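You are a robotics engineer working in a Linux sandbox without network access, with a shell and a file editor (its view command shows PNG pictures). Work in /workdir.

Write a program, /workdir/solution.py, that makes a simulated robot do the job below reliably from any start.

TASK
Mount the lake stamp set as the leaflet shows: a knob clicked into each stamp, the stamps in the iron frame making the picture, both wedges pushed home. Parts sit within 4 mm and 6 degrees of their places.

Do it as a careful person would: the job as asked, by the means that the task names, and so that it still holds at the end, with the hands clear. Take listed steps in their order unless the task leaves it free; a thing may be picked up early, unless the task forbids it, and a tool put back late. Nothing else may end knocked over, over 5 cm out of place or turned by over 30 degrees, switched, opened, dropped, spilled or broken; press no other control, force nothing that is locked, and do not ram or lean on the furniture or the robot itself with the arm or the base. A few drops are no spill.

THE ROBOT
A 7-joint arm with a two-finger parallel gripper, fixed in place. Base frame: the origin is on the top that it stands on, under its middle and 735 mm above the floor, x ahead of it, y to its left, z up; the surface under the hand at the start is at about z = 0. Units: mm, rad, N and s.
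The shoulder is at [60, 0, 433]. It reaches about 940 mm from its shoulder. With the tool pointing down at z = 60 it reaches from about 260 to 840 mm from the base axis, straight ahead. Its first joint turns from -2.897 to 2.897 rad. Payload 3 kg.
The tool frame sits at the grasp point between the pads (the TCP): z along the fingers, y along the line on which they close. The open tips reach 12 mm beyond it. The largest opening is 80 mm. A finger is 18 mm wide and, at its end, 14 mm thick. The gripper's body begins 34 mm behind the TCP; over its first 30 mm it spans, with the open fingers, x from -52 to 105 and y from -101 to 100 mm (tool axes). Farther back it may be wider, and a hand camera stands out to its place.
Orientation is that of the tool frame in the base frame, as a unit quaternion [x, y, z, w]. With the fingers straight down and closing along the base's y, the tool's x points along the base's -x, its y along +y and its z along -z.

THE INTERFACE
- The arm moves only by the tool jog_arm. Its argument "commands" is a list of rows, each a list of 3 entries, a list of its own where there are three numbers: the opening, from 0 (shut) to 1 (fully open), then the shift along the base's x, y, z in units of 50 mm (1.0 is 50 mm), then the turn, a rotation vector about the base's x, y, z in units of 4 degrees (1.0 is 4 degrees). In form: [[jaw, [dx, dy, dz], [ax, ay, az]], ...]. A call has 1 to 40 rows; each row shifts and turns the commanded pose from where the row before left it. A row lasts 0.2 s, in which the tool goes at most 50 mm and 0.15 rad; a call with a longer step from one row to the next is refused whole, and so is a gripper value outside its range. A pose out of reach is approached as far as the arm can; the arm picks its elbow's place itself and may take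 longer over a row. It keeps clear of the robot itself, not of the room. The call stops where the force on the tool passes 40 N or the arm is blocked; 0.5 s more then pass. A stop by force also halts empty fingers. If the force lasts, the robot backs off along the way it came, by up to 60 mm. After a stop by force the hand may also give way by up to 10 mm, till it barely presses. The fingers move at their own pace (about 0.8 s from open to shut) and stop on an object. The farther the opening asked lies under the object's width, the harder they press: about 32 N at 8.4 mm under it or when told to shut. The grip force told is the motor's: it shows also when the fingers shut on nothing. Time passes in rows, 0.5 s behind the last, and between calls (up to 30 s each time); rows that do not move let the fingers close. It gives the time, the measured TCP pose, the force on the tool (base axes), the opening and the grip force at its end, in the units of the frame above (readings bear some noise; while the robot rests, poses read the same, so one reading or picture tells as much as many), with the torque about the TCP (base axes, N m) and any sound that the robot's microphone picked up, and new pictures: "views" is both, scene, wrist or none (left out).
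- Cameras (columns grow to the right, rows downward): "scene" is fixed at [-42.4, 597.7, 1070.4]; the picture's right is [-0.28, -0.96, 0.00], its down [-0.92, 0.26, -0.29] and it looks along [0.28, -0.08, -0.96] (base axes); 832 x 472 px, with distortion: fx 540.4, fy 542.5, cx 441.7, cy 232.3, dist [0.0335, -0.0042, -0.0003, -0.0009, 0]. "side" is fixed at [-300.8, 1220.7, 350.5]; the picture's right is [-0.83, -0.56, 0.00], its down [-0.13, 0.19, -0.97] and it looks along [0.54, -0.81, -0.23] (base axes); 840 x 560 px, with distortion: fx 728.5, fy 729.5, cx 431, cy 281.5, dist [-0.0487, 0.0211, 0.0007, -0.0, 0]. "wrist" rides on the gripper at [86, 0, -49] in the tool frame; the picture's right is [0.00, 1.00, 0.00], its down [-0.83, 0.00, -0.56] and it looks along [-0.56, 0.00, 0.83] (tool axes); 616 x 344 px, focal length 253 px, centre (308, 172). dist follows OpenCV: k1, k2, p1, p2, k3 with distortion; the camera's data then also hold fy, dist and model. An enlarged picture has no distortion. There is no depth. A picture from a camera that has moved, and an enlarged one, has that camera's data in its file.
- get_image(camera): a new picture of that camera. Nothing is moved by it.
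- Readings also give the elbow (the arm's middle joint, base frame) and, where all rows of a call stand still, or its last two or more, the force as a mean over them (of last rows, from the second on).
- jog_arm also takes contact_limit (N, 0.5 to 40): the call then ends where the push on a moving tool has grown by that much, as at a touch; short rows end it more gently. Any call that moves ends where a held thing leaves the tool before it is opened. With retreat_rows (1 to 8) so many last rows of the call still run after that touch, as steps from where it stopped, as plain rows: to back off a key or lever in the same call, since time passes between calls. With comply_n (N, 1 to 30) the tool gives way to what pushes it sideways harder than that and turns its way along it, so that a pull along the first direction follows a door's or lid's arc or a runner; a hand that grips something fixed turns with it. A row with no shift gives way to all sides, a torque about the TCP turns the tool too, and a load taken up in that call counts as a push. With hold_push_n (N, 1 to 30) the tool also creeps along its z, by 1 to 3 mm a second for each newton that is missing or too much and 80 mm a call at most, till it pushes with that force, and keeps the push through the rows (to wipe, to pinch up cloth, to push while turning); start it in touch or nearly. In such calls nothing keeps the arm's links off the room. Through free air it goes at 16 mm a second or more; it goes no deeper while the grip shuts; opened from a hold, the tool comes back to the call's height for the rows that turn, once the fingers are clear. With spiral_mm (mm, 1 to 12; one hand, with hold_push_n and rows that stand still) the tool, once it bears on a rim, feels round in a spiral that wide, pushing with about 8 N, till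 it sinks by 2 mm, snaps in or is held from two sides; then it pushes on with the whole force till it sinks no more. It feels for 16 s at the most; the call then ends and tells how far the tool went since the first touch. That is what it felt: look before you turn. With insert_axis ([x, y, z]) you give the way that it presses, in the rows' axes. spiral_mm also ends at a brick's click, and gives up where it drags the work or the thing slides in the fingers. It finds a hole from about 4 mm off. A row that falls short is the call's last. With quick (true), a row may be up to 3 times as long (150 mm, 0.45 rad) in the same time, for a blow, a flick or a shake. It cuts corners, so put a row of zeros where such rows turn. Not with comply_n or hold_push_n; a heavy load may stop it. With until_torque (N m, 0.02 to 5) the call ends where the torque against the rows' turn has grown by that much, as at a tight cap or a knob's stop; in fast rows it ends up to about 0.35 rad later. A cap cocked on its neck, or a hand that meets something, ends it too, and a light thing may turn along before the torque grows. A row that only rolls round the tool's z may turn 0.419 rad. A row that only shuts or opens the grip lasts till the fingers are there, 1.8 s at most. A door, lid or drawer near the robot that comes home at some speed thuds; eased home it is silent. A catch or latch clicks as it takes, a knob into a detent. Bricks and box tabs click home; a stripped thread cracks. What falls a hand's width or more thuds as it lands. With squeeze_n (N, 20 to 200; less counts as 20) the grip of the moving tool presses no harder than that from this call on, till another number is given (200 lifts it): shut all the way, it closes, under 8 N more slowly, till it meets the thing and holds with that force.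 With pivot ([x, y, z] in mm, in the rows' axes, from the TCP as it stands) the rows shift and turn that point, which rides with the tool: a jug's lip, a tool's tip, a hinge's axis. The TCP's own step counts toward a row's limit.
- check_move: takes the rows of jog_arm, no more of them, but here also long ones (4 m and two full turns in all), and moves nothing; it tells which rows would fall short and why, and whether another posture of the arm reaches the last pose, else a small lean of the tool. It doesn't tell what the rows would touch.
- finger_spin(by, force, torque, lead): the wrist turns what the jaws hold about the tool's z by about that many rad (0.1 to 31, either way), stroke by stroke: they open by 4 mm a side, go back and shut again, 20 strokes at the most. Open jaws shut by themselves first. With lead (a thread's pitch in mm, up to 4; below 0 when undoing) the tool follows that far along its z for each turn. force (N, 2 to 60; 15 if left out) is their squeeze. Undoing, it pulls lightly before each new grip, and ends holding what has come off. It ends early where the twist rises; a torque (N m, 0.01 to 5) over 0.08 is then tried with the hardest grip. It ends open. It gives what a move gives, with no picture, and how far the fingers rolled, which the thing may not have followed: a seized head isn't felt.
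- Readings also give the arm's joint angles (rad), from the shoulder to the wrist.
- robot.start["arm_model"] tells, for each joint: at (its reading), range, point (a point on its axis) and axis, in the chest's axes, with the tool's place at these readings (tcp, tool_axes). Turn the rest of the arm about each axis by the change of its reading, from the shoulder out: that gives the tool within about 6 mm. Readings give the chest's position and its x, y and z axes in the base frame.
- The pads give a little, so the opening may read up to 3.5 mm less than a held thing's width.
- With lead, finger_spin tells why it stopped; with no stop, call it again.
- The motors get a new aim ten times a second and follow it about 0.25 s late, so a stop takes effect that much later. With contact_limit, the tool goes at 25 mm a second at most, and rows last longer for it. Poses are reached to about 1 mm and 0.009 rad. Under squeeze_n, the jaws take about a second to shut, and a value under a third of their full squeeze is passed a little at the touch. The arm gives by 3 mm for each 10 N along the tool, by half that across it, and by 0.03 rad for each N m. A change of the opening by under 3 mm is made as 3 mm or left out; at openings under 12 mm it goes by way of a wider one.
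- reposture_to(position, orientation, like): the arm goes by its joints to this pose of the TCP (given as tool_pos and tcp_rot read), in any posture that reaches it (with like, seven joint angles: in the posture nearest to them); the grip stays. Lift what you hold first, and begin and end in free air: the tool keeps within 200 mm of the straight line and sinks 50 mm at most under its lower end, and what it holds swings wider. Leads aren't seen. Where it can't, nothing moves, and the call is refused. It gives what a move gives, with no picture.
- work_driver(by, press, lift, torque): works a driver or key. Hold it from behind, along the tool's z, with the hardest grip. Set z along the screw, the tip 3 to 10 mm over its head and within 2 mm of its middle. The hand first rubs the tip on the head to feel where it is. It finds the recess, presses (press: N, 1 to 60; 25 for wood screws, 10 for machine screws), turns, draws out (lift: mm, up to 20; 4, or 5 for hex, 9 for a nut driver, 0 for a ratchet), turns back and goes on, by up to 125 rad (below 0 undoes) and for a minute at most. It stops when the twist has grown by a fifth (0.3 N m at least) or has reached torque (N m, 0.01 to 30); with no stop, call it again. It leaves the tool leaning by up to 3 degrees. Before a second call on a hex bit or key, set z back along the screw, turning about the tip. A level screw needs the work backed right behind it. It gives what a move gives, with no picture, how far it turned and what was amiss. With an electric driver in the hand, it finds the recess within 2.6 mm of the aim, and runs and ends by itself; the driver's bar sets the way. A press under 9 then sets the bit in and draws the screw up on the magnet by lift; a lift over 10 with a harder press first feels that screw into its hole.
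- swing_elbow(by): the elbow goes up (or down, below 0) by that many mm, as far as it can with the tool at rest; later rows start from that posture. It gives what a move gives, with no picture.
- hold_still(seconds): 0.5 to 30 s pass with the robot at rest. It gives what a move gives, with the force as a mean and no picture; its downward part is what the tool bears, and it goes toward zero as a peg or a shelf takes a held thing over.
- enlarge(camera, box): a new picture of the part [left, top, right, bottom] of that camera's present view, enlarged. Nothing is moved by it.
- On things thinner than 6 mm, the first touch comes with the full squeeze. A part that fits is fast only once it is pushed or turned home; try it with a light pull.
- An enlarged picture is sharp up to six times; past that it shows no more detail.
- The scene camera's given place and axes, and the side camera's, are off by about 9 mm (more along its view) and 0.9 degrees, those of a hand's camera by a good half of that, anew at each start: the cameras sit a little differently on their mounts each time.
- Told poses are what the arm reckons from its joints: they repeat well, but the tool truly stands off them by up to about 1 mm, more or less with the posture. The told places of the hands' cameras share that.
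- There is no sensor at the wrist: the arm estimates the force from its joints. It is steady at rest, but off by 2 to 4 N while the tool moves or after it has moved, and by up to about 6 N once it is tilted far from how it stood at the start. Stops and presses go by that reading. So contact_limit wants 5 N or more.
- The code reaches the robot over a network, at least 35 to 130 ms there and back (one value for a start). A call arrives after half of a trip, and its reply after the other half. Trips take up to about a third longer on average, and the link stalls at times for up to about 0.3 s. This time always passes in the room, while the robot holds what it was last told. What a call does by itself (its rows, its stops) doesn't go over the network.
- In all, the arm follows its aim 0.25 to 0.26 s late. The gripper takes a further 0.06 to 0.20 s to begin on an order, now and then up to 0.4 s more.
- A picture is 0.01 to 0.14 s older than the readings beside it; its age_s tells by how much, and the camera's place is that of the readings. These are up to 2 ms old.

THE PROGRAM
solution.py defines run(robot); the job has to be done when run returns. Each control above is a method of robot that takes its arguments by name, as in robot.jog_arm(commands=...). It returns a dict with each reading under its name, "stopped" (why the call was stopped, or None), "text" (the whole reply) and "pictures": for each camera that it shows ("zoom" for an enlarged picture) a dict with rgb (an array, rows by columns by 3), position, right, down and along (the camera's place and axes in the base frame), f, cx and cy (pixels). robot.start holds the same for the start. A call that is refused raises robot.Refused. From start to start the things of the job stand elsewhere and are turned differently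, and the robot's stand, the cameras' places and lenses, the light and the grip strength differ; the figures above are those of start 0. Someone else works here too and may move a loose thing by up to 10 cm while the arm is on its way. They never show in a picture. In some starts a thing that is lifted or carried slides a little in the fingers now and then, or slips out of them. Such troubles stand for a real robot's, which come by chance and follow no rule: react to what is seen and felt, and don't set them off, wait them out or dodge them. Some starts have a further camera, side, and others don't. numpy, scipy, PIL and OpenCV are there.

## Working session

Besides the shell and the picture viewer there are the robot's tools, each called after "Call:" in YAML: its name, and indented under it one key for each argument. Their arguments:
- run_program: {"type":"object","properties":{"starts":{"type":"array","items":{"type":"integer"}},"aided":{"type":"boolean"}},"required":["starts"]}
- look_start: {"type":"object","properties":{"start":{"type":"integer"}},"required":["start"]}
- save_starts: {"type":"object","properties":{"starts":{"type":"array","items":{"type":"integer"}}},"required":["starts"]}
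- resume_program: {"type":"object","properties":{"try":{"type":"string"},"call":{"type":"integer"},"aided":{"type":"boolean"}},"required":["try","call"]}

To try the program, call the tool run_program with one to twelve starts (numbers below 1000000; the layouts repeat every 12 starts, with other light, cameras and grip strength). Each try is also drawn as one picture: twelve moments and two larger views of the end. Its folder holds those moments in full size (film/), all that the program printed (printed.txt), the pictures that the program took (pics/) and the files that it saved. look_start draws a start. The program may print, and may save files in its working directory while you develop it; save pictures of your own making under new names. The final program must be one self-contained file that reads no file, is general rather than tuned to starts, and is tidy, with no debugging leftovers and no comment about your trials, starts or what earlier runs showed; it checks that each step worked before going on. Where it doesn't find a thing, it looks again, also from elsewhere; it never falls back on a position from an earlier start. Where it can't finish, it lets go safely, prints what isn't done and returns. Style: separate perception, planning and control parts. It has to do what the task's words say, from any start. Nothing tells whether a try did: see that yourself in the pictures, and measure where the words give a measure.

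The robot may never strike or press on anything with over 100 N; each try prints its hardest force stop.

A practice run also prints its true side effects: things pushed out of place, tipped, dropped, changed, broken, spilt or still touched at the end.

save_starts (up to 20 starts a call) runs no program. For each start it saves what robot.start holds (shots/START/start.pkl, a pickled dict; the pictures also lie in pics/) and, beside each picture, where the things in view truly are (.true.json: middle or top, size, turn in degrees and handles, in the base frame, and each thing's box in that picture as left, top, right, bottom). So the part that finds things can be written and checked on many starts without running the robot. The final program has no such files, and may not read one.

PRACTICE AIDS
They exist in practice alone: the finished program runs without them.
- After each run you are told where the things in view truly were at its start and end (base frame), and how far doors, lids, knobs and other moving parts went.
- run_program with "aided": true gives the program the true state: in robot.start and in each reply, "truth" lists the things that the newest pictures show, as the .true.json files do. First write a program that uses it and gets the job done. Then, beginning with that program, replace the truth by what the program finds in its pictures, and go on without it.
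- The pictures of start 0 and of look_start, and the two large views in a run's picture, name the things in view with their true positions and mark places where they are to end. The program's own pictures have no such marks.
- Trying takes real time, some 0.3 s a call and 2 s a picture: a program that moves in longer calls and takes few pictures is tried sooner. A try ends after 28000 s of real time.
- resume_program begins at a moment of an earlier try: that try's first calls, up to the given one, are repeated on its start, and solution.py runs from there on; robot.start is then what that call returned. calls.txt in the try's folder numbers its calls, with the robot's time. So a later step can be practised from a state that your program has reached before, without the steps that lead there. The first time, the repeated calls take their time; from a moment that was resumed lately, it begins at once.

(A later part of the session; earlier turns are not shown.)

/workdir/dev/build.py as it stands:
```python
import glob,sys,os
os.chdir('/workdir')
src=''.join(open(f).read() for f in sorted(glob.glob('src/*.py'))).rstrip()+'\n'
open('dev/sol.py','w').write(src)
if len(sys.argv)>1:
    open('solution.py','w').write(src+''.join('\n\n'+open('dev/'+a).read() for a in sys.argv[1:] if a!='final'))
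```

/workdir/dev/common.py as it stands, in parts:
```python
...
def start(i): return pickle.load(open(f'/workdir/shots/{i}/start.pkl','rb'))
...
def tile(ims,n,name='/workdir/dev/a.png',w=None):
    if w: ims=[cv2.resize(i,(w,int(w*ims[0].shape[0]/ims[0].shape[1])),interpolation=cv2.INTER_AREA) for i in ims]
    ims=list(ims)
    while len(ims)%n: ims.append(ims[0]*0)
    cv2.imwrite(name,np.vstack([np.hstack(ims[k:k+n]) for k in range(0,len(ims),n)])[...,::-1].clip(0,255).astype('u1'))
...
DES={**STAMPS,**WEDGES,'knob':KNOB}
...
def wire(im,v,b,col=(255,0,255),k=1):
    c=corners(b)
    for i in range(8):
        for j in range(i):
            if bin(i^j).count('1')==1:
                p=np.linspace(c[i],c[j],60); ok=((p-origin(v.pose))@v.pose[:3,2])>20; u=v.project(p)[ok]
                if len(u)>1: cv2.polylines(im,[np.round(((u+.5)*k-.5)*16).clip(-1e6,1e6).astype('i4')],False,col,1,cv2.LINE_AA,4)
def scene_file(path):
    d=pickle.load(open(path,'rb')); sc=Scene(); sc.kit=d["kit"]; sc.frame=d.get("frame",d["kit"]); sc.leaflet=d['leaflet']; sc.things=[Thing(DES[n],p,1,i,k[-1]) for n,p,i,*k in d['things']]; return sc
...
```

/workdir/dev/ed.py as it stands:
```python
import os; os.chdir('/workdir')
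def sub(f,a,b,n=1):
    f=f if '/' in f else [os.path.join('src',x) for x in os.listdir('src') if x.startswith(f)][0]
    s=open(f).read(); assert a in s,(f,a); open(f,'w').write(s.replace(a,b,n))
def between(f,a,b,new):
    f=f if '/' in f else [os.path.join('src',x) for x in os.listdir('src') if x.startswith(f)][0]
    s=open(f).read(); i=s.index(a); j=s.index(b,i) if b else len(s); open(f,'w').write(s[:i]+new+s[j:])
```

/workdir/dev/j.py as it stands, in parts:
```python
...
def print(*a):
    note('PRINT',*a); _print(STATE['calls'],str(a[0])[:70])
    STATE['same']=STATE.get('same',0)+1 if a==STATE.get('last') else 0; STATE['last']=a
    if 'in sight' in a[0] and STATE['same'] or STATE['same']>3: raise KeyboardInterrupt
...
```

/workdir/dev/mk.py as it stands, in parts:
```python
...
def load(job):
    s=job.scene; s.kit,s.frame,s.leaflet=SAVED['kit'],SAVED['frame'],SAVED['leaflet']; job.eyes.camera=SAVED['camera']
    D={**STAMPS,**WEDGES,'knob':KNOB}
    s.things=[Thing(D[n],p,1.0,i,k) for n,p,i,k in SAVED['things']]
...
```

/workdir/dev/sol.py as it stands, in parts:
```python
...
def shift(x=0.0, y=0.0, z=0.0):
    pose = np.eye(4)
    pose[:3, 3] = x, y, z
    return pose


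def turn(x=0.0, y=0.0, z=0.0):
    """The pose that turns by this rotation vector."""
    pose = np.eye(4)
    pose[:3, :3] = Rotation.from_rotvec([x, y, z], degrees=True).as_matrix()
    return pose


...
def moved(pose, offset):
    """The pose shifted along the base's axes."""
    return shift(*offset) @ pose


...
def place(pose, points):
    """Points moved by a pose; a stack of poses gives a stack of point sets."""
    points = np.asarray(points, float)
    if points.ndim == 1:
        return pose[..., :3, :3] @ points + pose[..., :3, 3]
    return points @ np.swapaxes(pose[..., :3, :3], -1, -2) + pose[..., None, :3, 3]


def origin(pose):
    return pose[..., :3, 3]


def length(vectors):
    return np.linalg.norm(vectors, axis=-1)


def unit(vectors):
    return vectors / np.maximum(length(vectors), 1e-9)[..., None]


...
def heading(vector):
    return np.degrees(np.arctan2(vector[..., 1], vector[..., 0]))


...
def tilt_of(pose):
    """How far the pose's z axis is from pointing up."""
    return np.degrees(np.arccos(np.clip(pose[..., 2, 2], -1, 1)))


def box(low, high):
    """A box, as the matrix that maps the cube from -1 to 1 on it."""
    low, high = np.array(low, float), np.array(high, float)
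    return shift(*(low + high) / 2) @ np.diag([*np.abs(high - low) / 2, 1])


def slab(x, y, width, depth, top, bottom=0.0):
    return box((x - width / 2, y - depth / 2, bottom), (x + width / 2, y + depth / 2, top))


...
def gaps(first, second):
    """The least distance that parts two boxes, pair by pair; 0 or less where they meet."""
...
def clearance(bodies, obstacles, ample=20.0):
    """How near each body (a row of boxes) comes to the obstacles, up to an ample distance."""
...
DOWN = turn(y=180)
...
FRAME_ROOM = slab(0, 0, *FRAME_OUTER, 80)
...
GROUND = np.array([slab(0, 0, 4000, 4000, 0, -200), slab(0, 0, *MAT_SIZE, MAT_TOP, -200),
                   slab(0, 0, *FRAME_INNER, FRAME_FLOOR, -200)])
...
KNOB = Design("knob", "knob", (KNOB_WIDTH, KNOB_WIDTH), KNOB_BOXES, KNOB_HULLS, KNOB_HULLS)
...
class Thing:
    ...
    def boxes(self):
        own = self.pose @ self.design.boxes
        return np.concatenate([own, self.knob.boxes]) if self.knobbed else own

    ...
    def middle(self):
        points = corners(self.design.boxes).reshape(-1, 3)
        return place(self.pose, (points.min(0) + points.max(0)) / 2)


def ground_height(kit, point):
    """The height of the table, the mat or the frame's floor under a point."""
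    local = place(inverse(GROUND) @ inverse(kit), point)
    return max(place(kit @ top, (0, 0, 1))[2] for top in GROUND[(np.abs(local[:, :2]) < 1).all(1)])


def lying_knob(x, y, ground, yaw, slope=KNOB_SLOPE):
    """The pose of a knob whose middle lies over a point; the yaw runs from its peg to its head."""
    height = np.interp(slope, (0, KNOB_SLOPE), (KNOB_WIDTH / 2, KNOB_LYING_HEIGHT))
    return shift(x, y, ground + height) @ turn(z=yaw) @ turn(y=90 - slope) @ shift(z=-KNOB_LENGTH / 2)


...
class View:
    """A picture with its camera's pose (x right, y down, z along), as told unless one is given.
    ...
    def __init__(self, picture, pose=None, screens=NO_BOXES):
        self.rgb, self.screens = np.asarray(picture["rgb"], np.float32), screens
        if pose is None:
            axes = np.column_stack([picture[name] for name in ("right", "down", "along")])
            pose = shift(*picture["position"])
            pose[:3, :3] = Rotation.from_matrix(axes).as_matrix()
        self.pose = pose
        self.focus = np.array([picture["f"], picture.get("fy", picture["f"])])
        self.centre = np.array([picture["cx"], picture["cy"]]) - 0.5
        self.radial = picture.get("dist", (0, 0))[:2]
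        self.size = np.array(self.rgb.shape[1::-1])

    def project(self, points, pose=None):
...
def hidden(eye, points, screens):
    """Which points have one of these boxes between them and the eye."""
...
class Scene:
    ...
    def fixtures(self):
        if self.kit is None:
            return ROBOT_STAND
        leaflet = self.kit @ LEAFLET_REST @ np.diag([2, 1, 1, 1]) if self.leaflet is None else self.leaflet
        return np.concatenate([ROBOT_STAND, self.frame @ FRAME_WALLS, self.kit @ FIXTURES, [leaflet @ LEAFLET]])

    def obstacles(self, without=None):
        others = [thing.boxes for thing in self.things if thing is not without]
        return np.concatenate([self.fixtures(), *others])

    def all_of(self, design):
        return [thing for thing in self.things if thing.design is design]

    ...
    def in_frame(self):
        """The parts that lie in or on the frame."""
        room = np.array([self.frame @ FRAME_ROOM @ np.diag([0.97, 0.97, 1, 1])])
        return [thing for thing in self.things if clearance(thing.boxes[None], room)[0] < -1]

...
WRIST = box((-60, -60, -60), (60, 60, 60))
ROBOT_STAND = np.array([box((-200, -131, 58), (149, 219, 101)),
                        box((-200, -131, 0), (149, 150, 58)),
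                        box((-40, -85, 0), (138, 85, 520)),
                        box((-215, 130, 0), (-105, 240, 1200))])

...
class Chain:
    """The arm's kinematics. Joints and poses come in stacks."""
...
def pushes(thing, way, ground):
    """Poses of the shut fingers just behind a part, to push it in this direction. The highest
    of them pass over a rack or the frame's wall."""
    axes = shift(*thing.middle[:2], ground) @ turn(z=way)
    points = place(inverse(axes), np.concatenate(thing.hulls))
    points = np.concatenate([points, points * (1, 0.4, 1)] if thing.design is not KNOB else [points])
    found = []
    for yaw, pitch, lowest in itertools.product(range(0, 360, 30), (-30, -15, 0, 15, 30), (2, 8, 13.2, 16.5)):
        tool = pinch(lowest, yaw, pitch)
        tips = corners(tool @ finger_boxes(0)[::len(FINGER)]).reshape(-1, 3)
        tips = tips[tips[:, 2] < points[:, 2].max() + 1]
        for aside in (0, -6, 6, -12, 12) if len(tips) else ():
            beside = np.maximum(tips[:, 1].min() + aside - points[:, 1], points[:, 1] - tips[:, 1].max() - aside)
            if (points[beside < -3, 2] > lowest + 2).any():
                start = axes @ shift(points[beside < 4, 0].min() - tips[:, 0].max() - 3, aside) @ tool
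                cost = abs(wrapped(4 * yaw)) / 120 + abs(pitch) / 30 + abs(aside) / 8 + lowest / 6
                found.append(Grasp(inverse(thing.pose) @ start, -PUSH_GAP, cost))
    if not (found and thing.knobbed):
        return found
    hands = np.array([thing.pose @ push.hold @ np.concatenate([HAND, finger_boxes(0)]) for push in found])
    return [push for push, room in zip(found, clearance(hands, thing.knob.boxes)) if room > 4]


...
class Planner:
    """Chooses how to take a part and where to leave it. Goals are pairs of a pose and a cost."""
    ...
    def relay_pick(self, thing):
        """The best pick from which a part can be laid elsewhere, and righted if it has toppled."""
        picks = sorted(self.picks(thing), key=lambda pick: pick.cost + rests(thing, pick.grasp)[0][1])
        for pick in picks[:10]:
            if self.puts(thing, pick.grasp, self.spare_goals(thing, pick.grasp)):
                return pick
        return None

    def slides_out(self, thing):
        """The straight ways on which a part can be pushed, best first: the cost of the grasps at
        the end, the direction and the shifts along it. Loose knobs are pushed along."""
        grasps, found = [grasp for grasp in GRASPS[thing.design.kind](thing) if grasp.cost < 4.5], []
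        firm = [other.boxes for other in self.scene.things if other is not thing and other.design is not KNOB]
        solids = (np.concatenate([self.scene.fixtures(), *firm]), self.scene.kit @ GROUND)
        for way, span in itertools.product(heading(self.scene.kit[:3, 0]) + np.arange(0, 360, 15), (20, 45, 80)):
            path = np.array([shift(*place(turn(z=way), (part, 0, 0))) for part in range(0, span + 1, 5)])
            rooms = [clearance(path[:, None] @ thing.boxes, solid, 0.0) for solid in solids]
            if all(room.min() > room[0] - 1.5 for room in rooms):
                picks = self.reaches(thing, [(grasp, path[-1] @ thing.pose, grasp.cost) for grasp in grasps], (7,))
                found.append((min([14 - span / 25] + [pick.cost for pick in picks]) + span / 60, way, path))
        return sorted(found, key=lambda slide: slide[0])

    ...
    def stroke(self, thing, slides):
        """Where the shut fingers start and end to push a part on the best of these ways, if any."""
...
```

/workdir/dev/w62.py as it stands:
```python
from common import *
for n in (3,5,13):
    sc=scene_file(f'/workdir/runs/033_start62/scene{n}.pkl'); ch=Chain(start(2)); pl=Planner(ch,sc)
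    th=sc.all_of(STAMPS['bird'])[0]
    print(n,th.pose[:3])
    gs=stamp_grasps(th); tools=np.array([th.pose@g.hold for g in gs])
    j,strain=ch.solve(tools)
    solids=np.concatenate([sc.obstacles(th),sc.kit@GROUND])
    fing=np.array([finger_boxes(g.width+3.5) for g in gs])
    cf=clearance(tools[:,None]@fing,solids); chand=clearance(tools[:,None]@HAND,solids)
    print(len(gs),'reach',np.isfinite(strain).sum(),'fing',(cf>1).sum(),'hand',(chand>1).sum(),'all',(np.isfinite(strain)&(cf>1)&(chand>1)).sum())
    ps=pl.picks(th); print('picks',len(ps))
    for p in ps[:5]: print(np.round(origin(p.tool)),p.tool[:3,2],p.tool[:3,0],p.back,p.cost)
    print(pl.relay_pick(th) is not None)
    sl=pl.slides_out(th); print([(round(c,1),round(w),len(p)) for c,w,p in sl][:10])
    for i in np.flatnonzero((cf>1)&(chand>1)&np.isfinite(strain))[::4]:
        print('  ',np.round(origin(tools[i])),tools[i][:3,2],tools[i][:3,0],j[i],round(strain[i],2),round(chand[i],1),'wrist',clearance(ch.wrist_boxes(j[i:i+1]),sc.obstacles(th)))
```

View /workdir/dev/a.png

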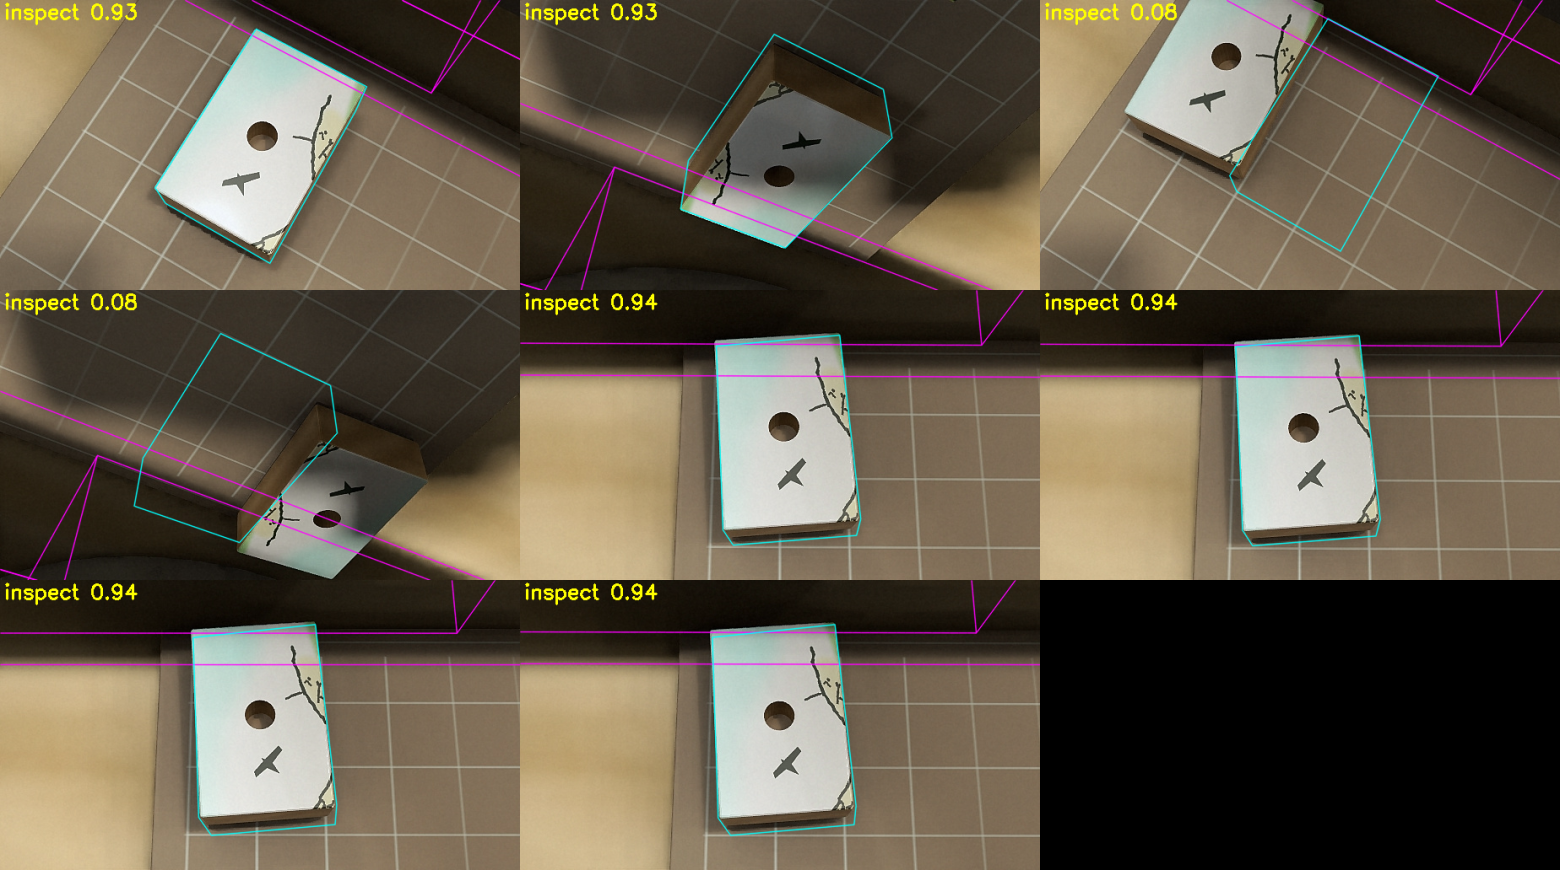

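```bash
cd /workdir/dev; cat > w62c.py <<'E'
from common import *
ims=[]
for i in range(24):
    s=start(i)
    if 'side' in s['pictures'] and len(ims)<4:
        p=s['pictures']['side']; v=View(p); im=np.ascontiguousarray(p['rgb']).astype('u1')
        im=(255*(im/255.)**0.55).astype('u1')
        c=v.project(np.array([[100,60,50.]]))[0]
        k=4; big=cv2.resize(im,None,fx=k,fy=k,interpolation=cv2.INTER_CUBIC)
        for b in ROBOT_STAND[:3]: wire(big,v,b,k=k)
        x0=int(np.clip(c[0]*k-390,0,big.shape[1]-780)); y0=int(np.clip(c[1]*k-250,0,big.shape[0]-500))
        ims.append(big[y0:y0+500,x0:x0+780]); print(i,origin(v.pose))
tile(ims,2)
E
python3 w62c.py
```

```text
0 [-300.8 1220.7  350.5]
1 [ -38.9 1279.4  414. ]
2 [-250.8 1485.7  542.1]
3 [-461.4 1054.3  460.6]
```

View /workdir/dev/a.png

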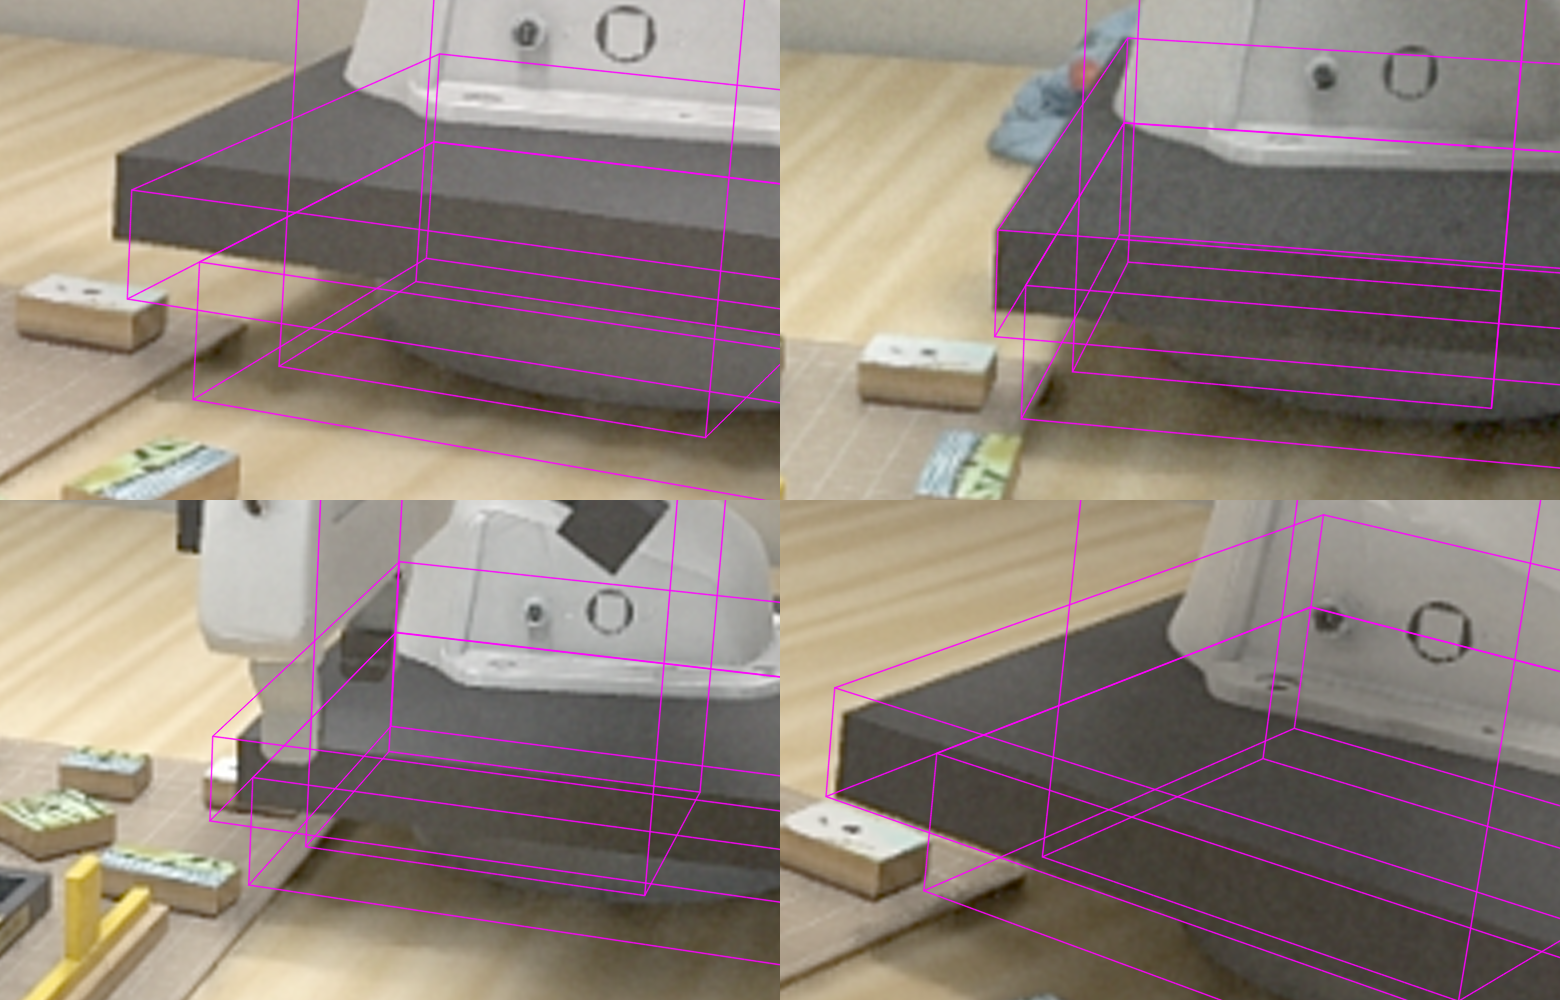

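```bash
cd /workdir/dev; cat /workdir/runs/033_start62/pics/239_zoom.json | head -c 600; echo; cat > w62d.py <<'E'
from common import *
import os
c=[]
for f in glob.glob('/workdir/runs/03[13]_start*/pics/*_wrist.json')+glob.glob('/workdir/runs/03[13]_start*/pics/*_zoom.json'):
    d=json.load(open(f))
    try: pos=np.array(d['position']); R=np.array([d['right'],d['down'],d['along']])
    except Exception: continue
    pts=np.array([[120*np.cos(a),120*np.sin(a),0] for a in np.radians(np.arange(-60,120,10))])
    q=(pts-pos)@R.T
    u=q[:,:2]/q[:,2:]*d['f']+(d['cx'],d['cy'])
    vis=(q[:,2]>0)&(u[:,0]>0)&(u[:,0]<616)&(u[:,1]>0)&(u[:,1]<344)
    vis&=~hidden(pos,pts,ROBOT_STAND[:1])
    if vis.sum()>3: c.append((vis.sum()/length(pos)**.5,f,d))
c.sort(key=lambda x:-x[0]); print(len(c)); ims=[]
for s,f,d in c[:6]:
    im=cv2.imread(f.replace('.json','.png'))[...,::-1]; im=(255*(im/255.)**0.5).astype('u1')
    v=View(dict(d,rgb=im)); k=2; big=cv2.resize(im,None,fx=k,fy=k,interpolation=cv2.INTER_CUBIC)
    for r,col in ((100,(255,0,0)),(120,(0,255,0)),(140,(0,128,255))):
        p=np.array([[r*np.cos(a),r*np.sin(a),0] for a in np.radians(np.arange(-90,180,3))])
        for u in v.project(p): cv2.circle(big,tuple(int(x) for x in (u+.5)*k),1,col,-1)
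    wire(big,v,ROBOT_STAND[0],k=k); ims.append(big); print(f,np.round(d['position']))
tile(ims,2,w=800)
E
python3 w62d.py
```

```text
{"position": [430.9, 382.1, 172.4], "right": [-0.004, -1.0, -0.0011], "down": [-0.873, 0.003, 0.4877], "along": [-0.4876, 0.0029, -0.873], "f": 657.3, "cx": 304.1, "cy": 195.4, "age_s": 0.029}
72
/workdir/runs/033_start62/pics/271_zoom.json [297.  50.  71.]
/workdir/runs/031_start50/pics/271_zoom.json [298.  52.  71.]
/workdir/runs/033_start63/pics/357_wrist.json [486. 150. 199.]
/workdir/runs/031_start49/pics/278_zoom.json [292. 150.  88.]
/workdir/runs/031_start50/pics/020_wrist.json [437. 341. 191.]
/workdir/runs/033_start68/pics/761_wrist.json [588. 132. 269.]
```

View /workdir/dev/a.png

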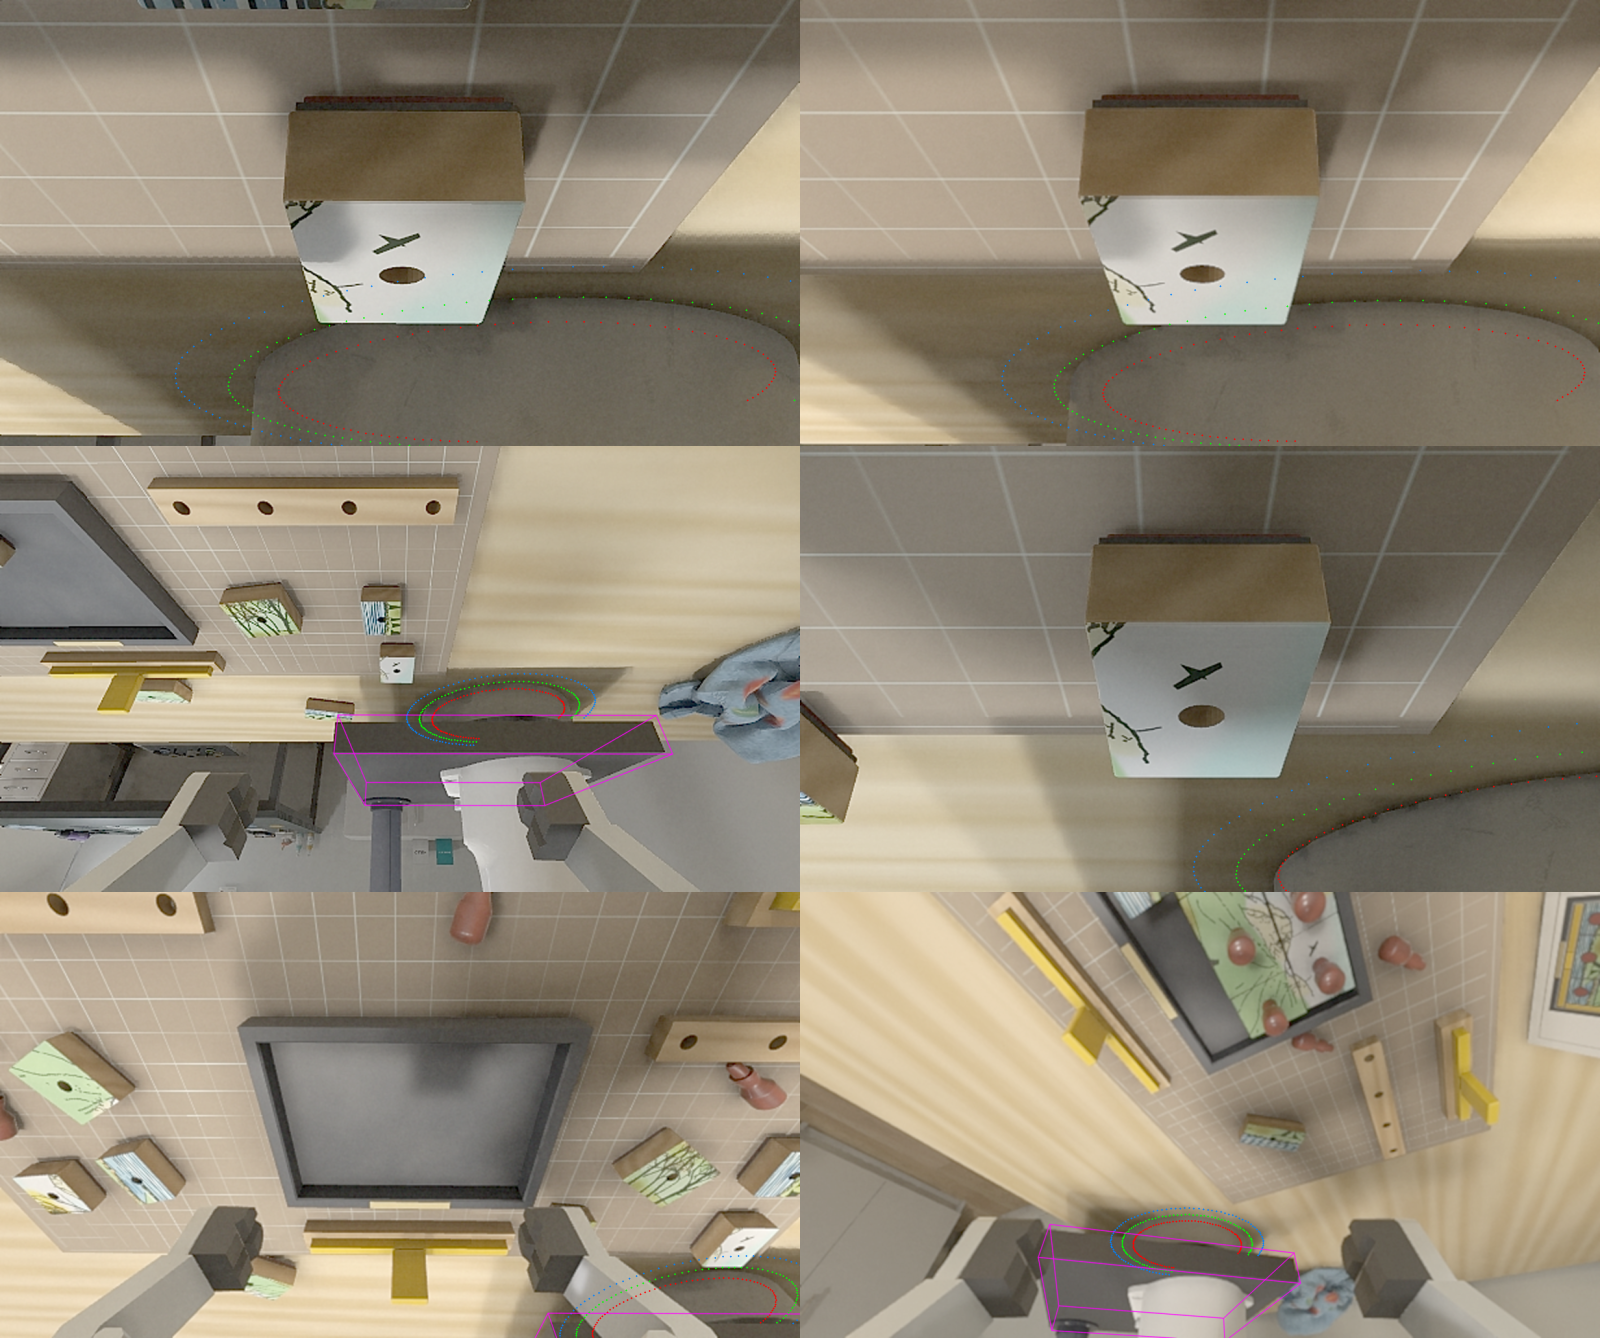

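```bash
cd /workdir/dev; cat > _e.py <<'E'
from ed import *
sub('40','''                        box((-200, -131, 0), (149, 150, 58)),
                        box((-40, -85, 0), (138, 85, 520)),
                        box((-215, 130, 0), (-105, 240, 1200))])''','''                        *[turn(z=yaw) @ slab(0, 0, 232, 96, 58) for yaw in range(0, 180, 45)],
                        box((-40, -85, 101), (138, 85, 520)),
                        box((-215, 130, 0), (-105, 240, 1200))])''')
E
python3 _e.py; python3 build.py; python3 w62.py | grep -v "^   \[" | cut -c1-200
cat > ss.py <<'E'
from common import *
seed=int(sys.argv[1]); N=int(sys.argv[2]); near=float(sys.argv[3]); rng=np.random.default_rng(seed); out=[]
n=0
while n<N:
    L=rng.integers(12); sc=scene_file(f'/workdir/runs/033_start{60+L}/scene1.pkl'); pl=Planner(Chain(start(L)),sc)
    th=rng.choice([t for t in sc.things if t.design.kind!='wedge'])
    a=rng.uniform(0,2*np.pi); r=rng.uniform(25,100); xy=th.middle[:2]+r*np.array([np.cos(a),np.sin(a)])
    if length(xy)>near: continue
    g=ground_height(sc.kit,np.array([*xy,0]))
    if th.design is KNOB: th.pose=lying_knob(*xy,g,rng.uniform(0,360))
    else: th.pose=shift(*xy,g+20)@turn(z=heading(th.pose[:3,0])+rng.uniform(-40,40))
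    if clearance(th.boxes[None],np.concatenate([sc.obstacles(th),[sc.frame@FRAME_ROOM]]))[0]<3: continue
    n+=1; t0=time.time()
    p=pl.relay_pick(th); s=None
    if p is None: s=pl.stroke(th,pl.slides_out(th))
    print(L,th.design.name,th.middle.round(),round(heading(th.pose[:3,0 if th.design is not KNOB else 2])),'pick %.1f'%p.cost if p else 'stroke' if s else 'NONE',round(time.time()-t0,1),flush=True)
    if not p and not s: out.append((L,sc.things.index(th),th.pose))
pickle.dump(out,open(f'ss{seed}.pkl','wb'))
E
(OMP_NUM_THREADS=1 timeout 500 python3 ss.py 1 60 260 > ss1.txt &) ; OMP_NUM_THREADS=1 timeout 500 python3 ss.py 2 60 260 > ss2.txt; sleep 20; cat ss1.txt ss2.txt | grep -c pick; cat ss1.txt ss2.txt | grep -v pick
```

```text
3 [[ -1.    -0.    -0.   184.09]
 [  0.    -1.    -0.    49.82]
 [ -0.    -0.     1.    25.85]]
1096 reach 588 fing 648 hand 64 all 48
picks 24
[198.  50.  27.] [-0.59  0.   -0.81] [ 0.81 -0.   -0.59] [-0. -0.  1.] 8.42007277552236
[206.  50.  27.] [-0.59  0.   -0.81] [ 0.81 -0.   -0.59] [-0. -0.  1.] 8.87970381737636
[198.  50.  27.] [-0.59  0.   -0.81] [-0.81  0.    0.59] [-0. -0.  1.] 9.14187709184399
[198.  50.  31.] [-0.59  0.   -0.81] [-0.81  0.    0.59] [-0. -0.  1.] 9.427490607362403
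[198.  50.  31.] [-0.59  0.   -0.81] [ 0.81 -0.   -0.59] [-0. -0.  1.] 9.489684877308282
True
[(12.1, -90, 17), (12.1, -75, 17), (12.1, -60, 17), (12.1, -45, 17), (12.1, -30, 17), (12.1, 75, 17), (12.1, 90, 17), (12.1, 105, 17), (12.1, 120, 17), (12.1, 135, 17)]
5 [[ -1.     0.07  -0.   173.97]
 [ -0.07  -1.    -0.    20.52]
 [ -0.    -0.     1.    25.85]]
1096 reach 528 fing 529 hand 27 all 16
picks 12
[195.  22.  27.] [-0.59 -0.04 -0.81] [-0.81 -0.06  0.59] [0.59 0.04 0.81] 9.363143135765304
[195.  22.  27.] [-0.59 -0.04 -0.81] [ 0.81  0.06 -0.59] [0.59 0.04 0.81] 9.381038826400085
[195.  22.  31.] [-0.59 -0.04 -0.81] [ 0.81  0.06 -0.59] [0.59 0.04 0.81] 10.024767379552646
[195.  22.  31.] [-0.59 -0.04 -0.81] [-0.81 -0.06  0.59] [0.59 0.04 0.81] 10.285587548984669
[174.  21.  37.] [-0.74 -0.05 -0.67] [-0.67 -0.05  0.74] [0.74 0.05 0.67] 10.43303315095128
True
[(np.float64(8.4), -15, 17), (12.1, -90, 17), (12.1, -75, 17), (12.1, -60, 17), (12.1, -45, 17), (12.1, -30, 17), (12.1, 0, 17), (12.1, 60, 17), (12.1, 75, 17), (12.1, 90, 17)]
13 [[ -0.99   0.08  -0.13 174.87]
 [ -0.06  -0.99  -0.13  20.82]
 [ -0.13  -0.12   0.98  28.02]]
1096 reach 498 fing 362 hand 47 all 26
picks 24
[198.  23.  29.] [-0.59  0.05 -0.8 ] [-0.8  -0.13  0.58] [ 0.59 -0.05  0.8 ] 8.669869015171441
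[198.  23.  29.] [-0.59  0.05 -0.8 ] [ 0.8   0.13 -0.58] [ 0.59 -0.05  0.8 ] 8.70651869593298
[198.  22.  33.] [-0.59  0.05 -0.8 ] [-0.8  -0.13  0.58] [ 0.59 -0.05  0.8 ] 9.685999318197041
[198.  22.  33.] [-0.59  0.05 -0.8 ] [ 0.8   0.13 -0.58] [ 0.59 -0.05  0.8 ] 9.71441094950535
[176.  20.  37.] [-0.75  0.02 -0.66] [-0.66 -0.14  0.74] [ 0.75 -0.02  0.66] 9.763088617414049
True
[(np.float64(7.5), -15, 17), (np.float64(7.6), -30, 17), (12.1, -90, 17), (12.1, -75, 17), (12.1, -60, 17), (12.1, -45, 17), (12.1, 0, 17), (12.1, 60, 17), (12.1, 75, 17), (12.1, 90, 17)]
96
8 ripple [174.  33.  11.] -136 stroke 15.0
1 shore [108. 228.  10.] 124 NONE 12.7
2 bird [130. 107.  10.] -152 NONE 9.9
9 bird [146. 194.  17.] -20 NONE 11.0
3 shore [  6. 183.  11.] 61 NONE 9.1
8 ripple [171.  49.  11.] -115 stroke 14.3
11 bird [151.  -7.  11.] 127 NONE 12.2
8 ripple [120. 108.  11.] -131 NONE 11.5
0 shore [ 34. 256.  11.] -134 stroke 1.9
8 ripple [177.   6.  11.] -126 stroke 11.0
2 bird [197.  11.  16.] -141 stroke 16.8
3 shore [ 13. 234.  11.] 51 stroke 1.1
8 ripple [171.  -9.  11.] -145 stroke 12.1
3 bird [177.  94.  17.] -146 stroke 16.2
7 bird [165. 171.  16.] 146 stroke 14.7
3 shore [ 16. 188.  11.] 35 NONE 8.9
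7 bird [ 98. 171.  10.] -176 NONE 8.7
6 bird [164.  -2.  11.] 122 stroke 14.2
3 shore [ 68. 154.  11.] 103 NONE 8.8
9 bird [ 94. 184.  17.] 1 NONE 8.6
7 bird [ 96. 133.  10.] 179 NONE 9.6
0 bird [116. 168.  11.] 176 NONE 9.3
1 bird [137. 124.  10.] 166 NONE 10.2
9 bird [ 91. 167.  17.] -33 NONE 8.3
```

```bash
cd /workdir/dev; cat > s2.py <<'E'
from common import *
cases=pickle.load(open('ss1.pkl','rb'))+pickle.load(open('ss2.pkl','rb'))
k=int(sys.argv[1])
for L,i,pose in cases[k::2]:
    sc=scene_file(f'/workdir/runs/033_start{60+L}/scene1.pkl'); pl=Planner(Chain(start(L)),sc); th=sc.things[i]; th.pose=pose; t0=time.time()
    c=np.concatenate(th.hulls); out=max((c[:,0]-149).max(),(c[:,1]-219).max())
    p=pl.relay_pick(th); s=None
    if p is None: s=pl.stroke(th,pl.slides_out(th))
    print(L,th.design.name,th.middle.round(),'sticks out %.0f'%out,'pick %.1f'%p.cost if p else 'stroke %s -> %s z %s'%(origin(s[0].tool).round(),origin(s[1].tool).round(),s[0].tool[:3,2]) if s else 'NONE',round(time.time()-t0,1),flush=True)
E
cat > _e.py <<'E'
from ed import *
sub('44','''(-30, -15, 0, 15, 30), (2, 8, 13.2, 16.5)):''','''(-30, -15, 0, 15, 30, 45, 56), (2, 8, 13.2, 16.5)):''')
E
python3 _e.py; python3 build.py; (OMP_NUM_THREADS=1 python3 s2.py 0 > ss1.txt &) ; OMP_NUM_THREADS=1 python3 s2.py 1 > ss2.txt; sleep 10; cat ss1.txt ss2.txt
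```

```text
1 shore [108. 228.  10.] sticks out 45 stroke [ 72. 214.  23.] -> [141. 254.  23.] z [-0.   -0.71 -0.71] 2.0
9 bird [146. 194.  17.] sticks out 28 stroke [112. 228.  29.] -> [129. 218.  29.] z [-0.42 -0.72 -0.56] 17.2
11 bird [151.  -7.  11.] sticks out 32 NONE 19.2
3 shore [ 16. 188.  11.] sticks out 1 stroke [ 16. 228.  24.] -> [ 16. 208.  24.] z [-0.   -0.83 -0.56] 14.1
3 shore [ 68. 154.  11.] sticks out -29 NONE 13.4
7 bird [ 96. 133.  10.] sticks out -26 NONE 14.5
1 bird [137. 124.  10.] sticks out 18 stroke [175. 118.  31.] -> [155. 118.  31.] z [-0.83  0.   -0.56] 15.5
2 bird [130. 107.  10.] sticks out 13 NONE 13.5
3 shore [  6. 183.  11.] sticks out 1 stroke [  6. 228.  24.] -> [  6. 208.  24.] z [-0.   -0.83 -0.56] 14.0
8 ripple [120. 108.  11.] sticks out -3 stroke [155. 128.  23.] -> [137. 118.  23.] z [-0.83  0.   -0.56] 17.1
7 bird [ 98. 171.  10.] sticks out -23 NONE 13.6
9 bird [ 94. 184.  17.] sticks out -17 NONE 14.1
0 bird [116. 168.  11.] sticks out -6 stroke [150. 133.  32.] -> [140. 150.  32.] z [-0.83  0.   -0.56] 14.4
9 bird [ 91. 167.  17.] sticks out -23 NONE 12.4
```

```bash
cd /workdir/dev; cat > _e.py <<'E'
from ed import *
sub('40','''ROBOT_STAND = np.array([box((-200, -131, 58), (149, 219, 101)),''','''UNDER_STAND = box((-200, -131, -200), (149, 219, 58))  # the stand's plate overhangs its round foot
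ROBOT_STAND = np.array([box((-200, -131, 58), (149, 219, 101)),''')
sub('44','''        solids = (np.concatenate([self.scene.fixtures(), *firm]), self.scene.kit @ GROUND)
''','''        solids = (np.concatenate([self.scene.fixtures(), *firm]), self.scene.kit @ GROUND, UNDER_STAND[None])
''')
sub('44','''                found.append((min([14 - span / 25] + [pick.cost for pick in picks]) + span / 60, way, path))
''','''                without = 14 - span / 25 + max(0, 300 - length(place(path[-1], thing.middle))) / 25
                found.append((min([without] + [pick.cost for pick in picks]) + span / 60, way, path))
''')
E
python3 _e.py; python3 build.py
cat > s2.py <<'E'
from common import *
cases=pickle.load(open('ss1.pkl','rb'))+pickle.load(open('ss2.pkl','rb'))
extra=[(8,'ripple',174,33,-136),(8,'ripple',171,49,-115),(2,'bird',197,11,-141),(3,'bird',177,94,-146),(7,'bird',165,171,146),(6,'bird',164,-2,122),(0,'shore',34,256,-134),(3,'shore',13,234,51)]
for L,n,x,y,a in extra:
    sc=scene_file(f'/workdir/runs/033_start{60+L}/scene1.pkl'); cases.append((L,sc.things.index(sc.all_of(DES[n])[0]),shift(x,y,20+ground_height(sc.kit,np.array([x,y,0])))@turn(z=a)))
k=int(sys.argv[1])
for L,i,pose in cases[k::2]:
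    sc=scene_file(f'/workdir/runs/033_start{60+L}/scene1.pkl'); pl=Planner(Chain(start(L)),sc); th=sc.things[i]; th.pose=pose; t0=time.time()
    c=np.concatenate(th.hulls); out=max((c[:,0]-149).max(),(c[:,1]-219).max()); msg=f'{L} {th.design.name} {th.middle[:2].round()} out {out:.0f}: '
    for _ in range(4):
        p=pl.relay_pick(th)
        if p: msg+='pick %.1f'%p.cost; break
        s=pl.stroke(th,pl.slides_out(th))
        if not s: msg+='NONE'; break
        d=origin(s[1].tool)-origin(s[0].tool); th.pose=moved(th.pose,d-3*unit(d)); pl.failures.append(s[0].tool); msg+=f'{th.middle[:2].round()}/{tilt_of(s[0].tool@DOWN):.0f} '
    print(msg,round(time.time()-t0),flush=True)
E
(OMP_NUM_THREADS=1 python3 s2.py 0 > ss1.txt &) ; OMP_NUM_THREADS=1 python3 s2.py 1 > ss2.txt; sleep 30; cat ss1.txt ss2.txt
```

```text
1 shore [108. 228.] out 45: [175. 266.]/45 pick 2.8 3
9 bird [146. 194.] out 28: [161. 186.]/56 [144. 182.]/56 [183. 115.]/45 pick 11.0 48
11 bird [151.  -7.] out 32: NONE 19
3 shore [ 16. 188.] out 1: [ 16. 171.]/56 NONE 26
3 shore [ 68. 154.] out -29: NONE 12
7 bird [ 96. 133.] out -26: NONE 13
1 bird [137. 124.] out 18: [120. 124.]/56 [105. 133.]/56 NONE 42
8 ripple [174.  33.] out 51: [174.  -9.]/45 [169. -25.]/30 [170.  17.]/30 [153.  12.]/45  69
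2 bird [197.  11.] out 80: pick 12.0 0
7 bird [165. 171.] out 48: [204. 238.]/45 pick 2.5 2
0 shore [ 34. 256.] out 72: [ 14. 330.]/30 pick 1.0 4
2 bird [130. 107.] out 13: NONE 14
3 shore [  6. 183.] out 1: [  6. 166.]/56 NONE 27
8 ripple [120. 108.] out -3: [105.  99.]/56 NONE 34
7 bird [ 98. 171.] out -23: NONE 12
9 bird [ 94. 184.] out -17: NONE 12
0 bird [116. 168.] out -6: [107. 183.]/56 [ 93. 174.]/56 NONE 39
9 bird [ 91. 167.] out -23: NONE 12
8 ripple [171.  49.] out 45: [167.  33.]/45 [150.  28.]/45 [146.  12.]/56 NONE 75
3 bird [177.  94.] out 60: [231.  40.]/56 pick 6.1 3
6 bird [164.  -2.] out 44: [152. -14.]/45 NONE 39
3 shore [ 13. 234.] out 51: [ -7. 308.]/45 pick 2.7 2
```

```bash
cd /workdir/dev; cat > _e.py <<'E'
from ed import *
sub('40','''UNDER_STAND = box((-200, -131, -200), (149, 219, 58))  # the stand's plate overhangs its round foot''','''STAND_PLAN = box((-200, -131, -500), (149, 219, 500))  # of its plate, which overhangs a round foot''')
sub('44','UNDER_STAND[None]','STAND_PLAN[None]')
E
python3 _e.py; python3 build.py
(OMP_NUM_THREADS=1 python3 s2.py 0 > ss1.txt &) ; OMP_NUM_THREADS=1 python3 s2.py 1 > ss2.txt; sleep 30; cat ss1.txt ss2.txt
```

```text
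1 shore [108. 228.] out 45: [175. 266.]/45 pick 2.8 3
9 bird [146. 194.] out 28: [161. 186.]/56 [144. 182.]/56 [183. 115.]/45 pick 11.0 46
11 bird [151.  -7.] out 32: NONE 18
3 shore [ 16. 188.] out 1: [ 16. 171.]/56 NONE 24
3 shore [ 68. 154.] out -29: NONE 12
7 bird [ 96. 133.] out -26: NONE 13
1 bird [137. 124.] out 18: [120. 124.]/56 [105. 133.]/56 NONE 42
8 ripple [174.  33.] out 51: [174.  -9.]/45 [169. -25.]/30 [170.  17.]/30 [153.  12.]/45  73
2 bird [197.  11.] out 80: pick 12.0 0
7 bird [165. 171.] out 48: [204. 238.]/45 pick 2.5 2
0 shore [ 34. 256.] out 72: [ 14. 330.]/30 pick 1.0 4
2 bird [130. 107.] out 13: NONE 13
3 shore [  6. 183.] out 1: [  6. 166.]/56 NONE 26
8 ripple [120. 108.] out -3: [105.  99.]/56 NONE 33
7 bird [ 98. 171.] out -23: NONE 12
9 bird [ 94. 184.] out -17: NONE 12
0 bird [116. 168.] out -6: [107. 183.]/56 [ 93. 174.]/56 NONE 40
9 bird [ 91. 167.] out -23: NONE 11
8 ripple [171.  49.] out 45: [167.  33.]/45 [150.  28.]/45 [146.  12.]/56 NONE 78
3 bird [177.  94.] out 60: [231.  40.]/56 pick 6.1 4
6 bird [164.  -2.] out 44: [152. -14.]/45 NONE 40
3 shore [ 13. 234.] out 51: [ -7. 308.]/45 pick 2.7 3
```

```bash
cd /workdir/dev; cat > _t.py <<'E'
from common import *
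a=slab(0,0,50,40,20)[None]; 
for b in (slab(10,0,50,40,20), turn(z=20)@slab(10,0,50,40,20), turn(x=.01,z=20)@slab(10,0,50,40,20)): print(gaps(a,b[None]))
sc=scene_file('/workdir/runs/033_start62/scene13.pkl'); print(sc.kit[:3,:3], sc.frame[2]); print([t.design.name for t in sc.in_frame()])
for t in sc.things[:20]:
    if t.design.name in('cloud','treetop'): print(t.pose[2], clearance(t.boxes[None],np.array([sc.frame@FRAME_ROOM])))
np.set_printoptions(precision=12,suppress=False); print(sc.frame[2], sc.all_of(DES['cloud'])[0].pose[2])
E
python3 _t.py; grep -n "clearance(" /workdir/src/*.py | cut -c14-190
```

```text
[0.]
[0.]
[-20.]
[[-0.  1.  0.]
 [-1. -0.  0.]
 [ 0.  0.  1.]] [ 0.    0.    1.   -0.15]
['treetop', 'cloud']
[-0.    0.    1.   30.85] [-31.]
[-0.    0.    1.   30.85] [-31.]
[ 0.              0.              1.             -0.148283331821] [-7.194606356019e-07  1.946123754409e-06  9.999999999978e-01  3.085059960779e+01]
00_head.py:123:def clearance(bodies, obstacles, ample=20.0):
30_scene.py:59:        return [thing for thing in self.things if clearance(thing.boxes[None], room)[0] < -1]
42_routes.py:36:    room = clearance(subdivided(route)[:, None] @ body, np.concatenate([obstacles, [LOOSE_LAYER]]), 30.0)
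42_routes.py:68:    room = np.minimum(clearance(poses[:, None] @ body, obstacles),
42_routes.py:69:                      clearance(chain.wrist_boxes(ends), obstacles))
44_grasps.py:119:    return [grasp for grasp, room in zip(grasps, clearance(hands, wedge.design.boxes)) if room > 1]
44_grasps.py:152:    return [push for push, room in zip(found, clearance(hands, thing.knob.boxes)) if room > 4]
44_grasps.py:205:        free = np.flatnonzero(clearance(hands, solids, 1.1) > 1)
44_grasps.py:222:            return clearance(swept.reshape(len(ways), -1, 4, 4), obstacles, 8.0)
44_grasps.py:232:        able &= clearance(self.chain.wrist_boxes(joints), obstacles) > 5
44_grasps.py:292:        rooms = clearance((holes @ slab(0, 0, 40, 40, 50, 9))[:, None], self.scene.obstacles(thing))
44_grasps.py:305:        room = clearance(areas, np.concatenate([self.scene.obstacles(), [self.scene.frame @ FRAME_ROOM]]), 50)
44_grasps.py:332:            rooms = [clearance(path[:, None] @ thing.boxes, solid, 0.0) for solid in solids]
44_grasps.py:353:            if length(step) > 1.5 and clearance(path[1:, None] @ thing.boxes, jams).min() > 0:
62_pilot.py:45:            if np.isfinite(strain) and clearance(swing[:, None] @ self.body, self.scene.obstacles()).min() > 15:
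```

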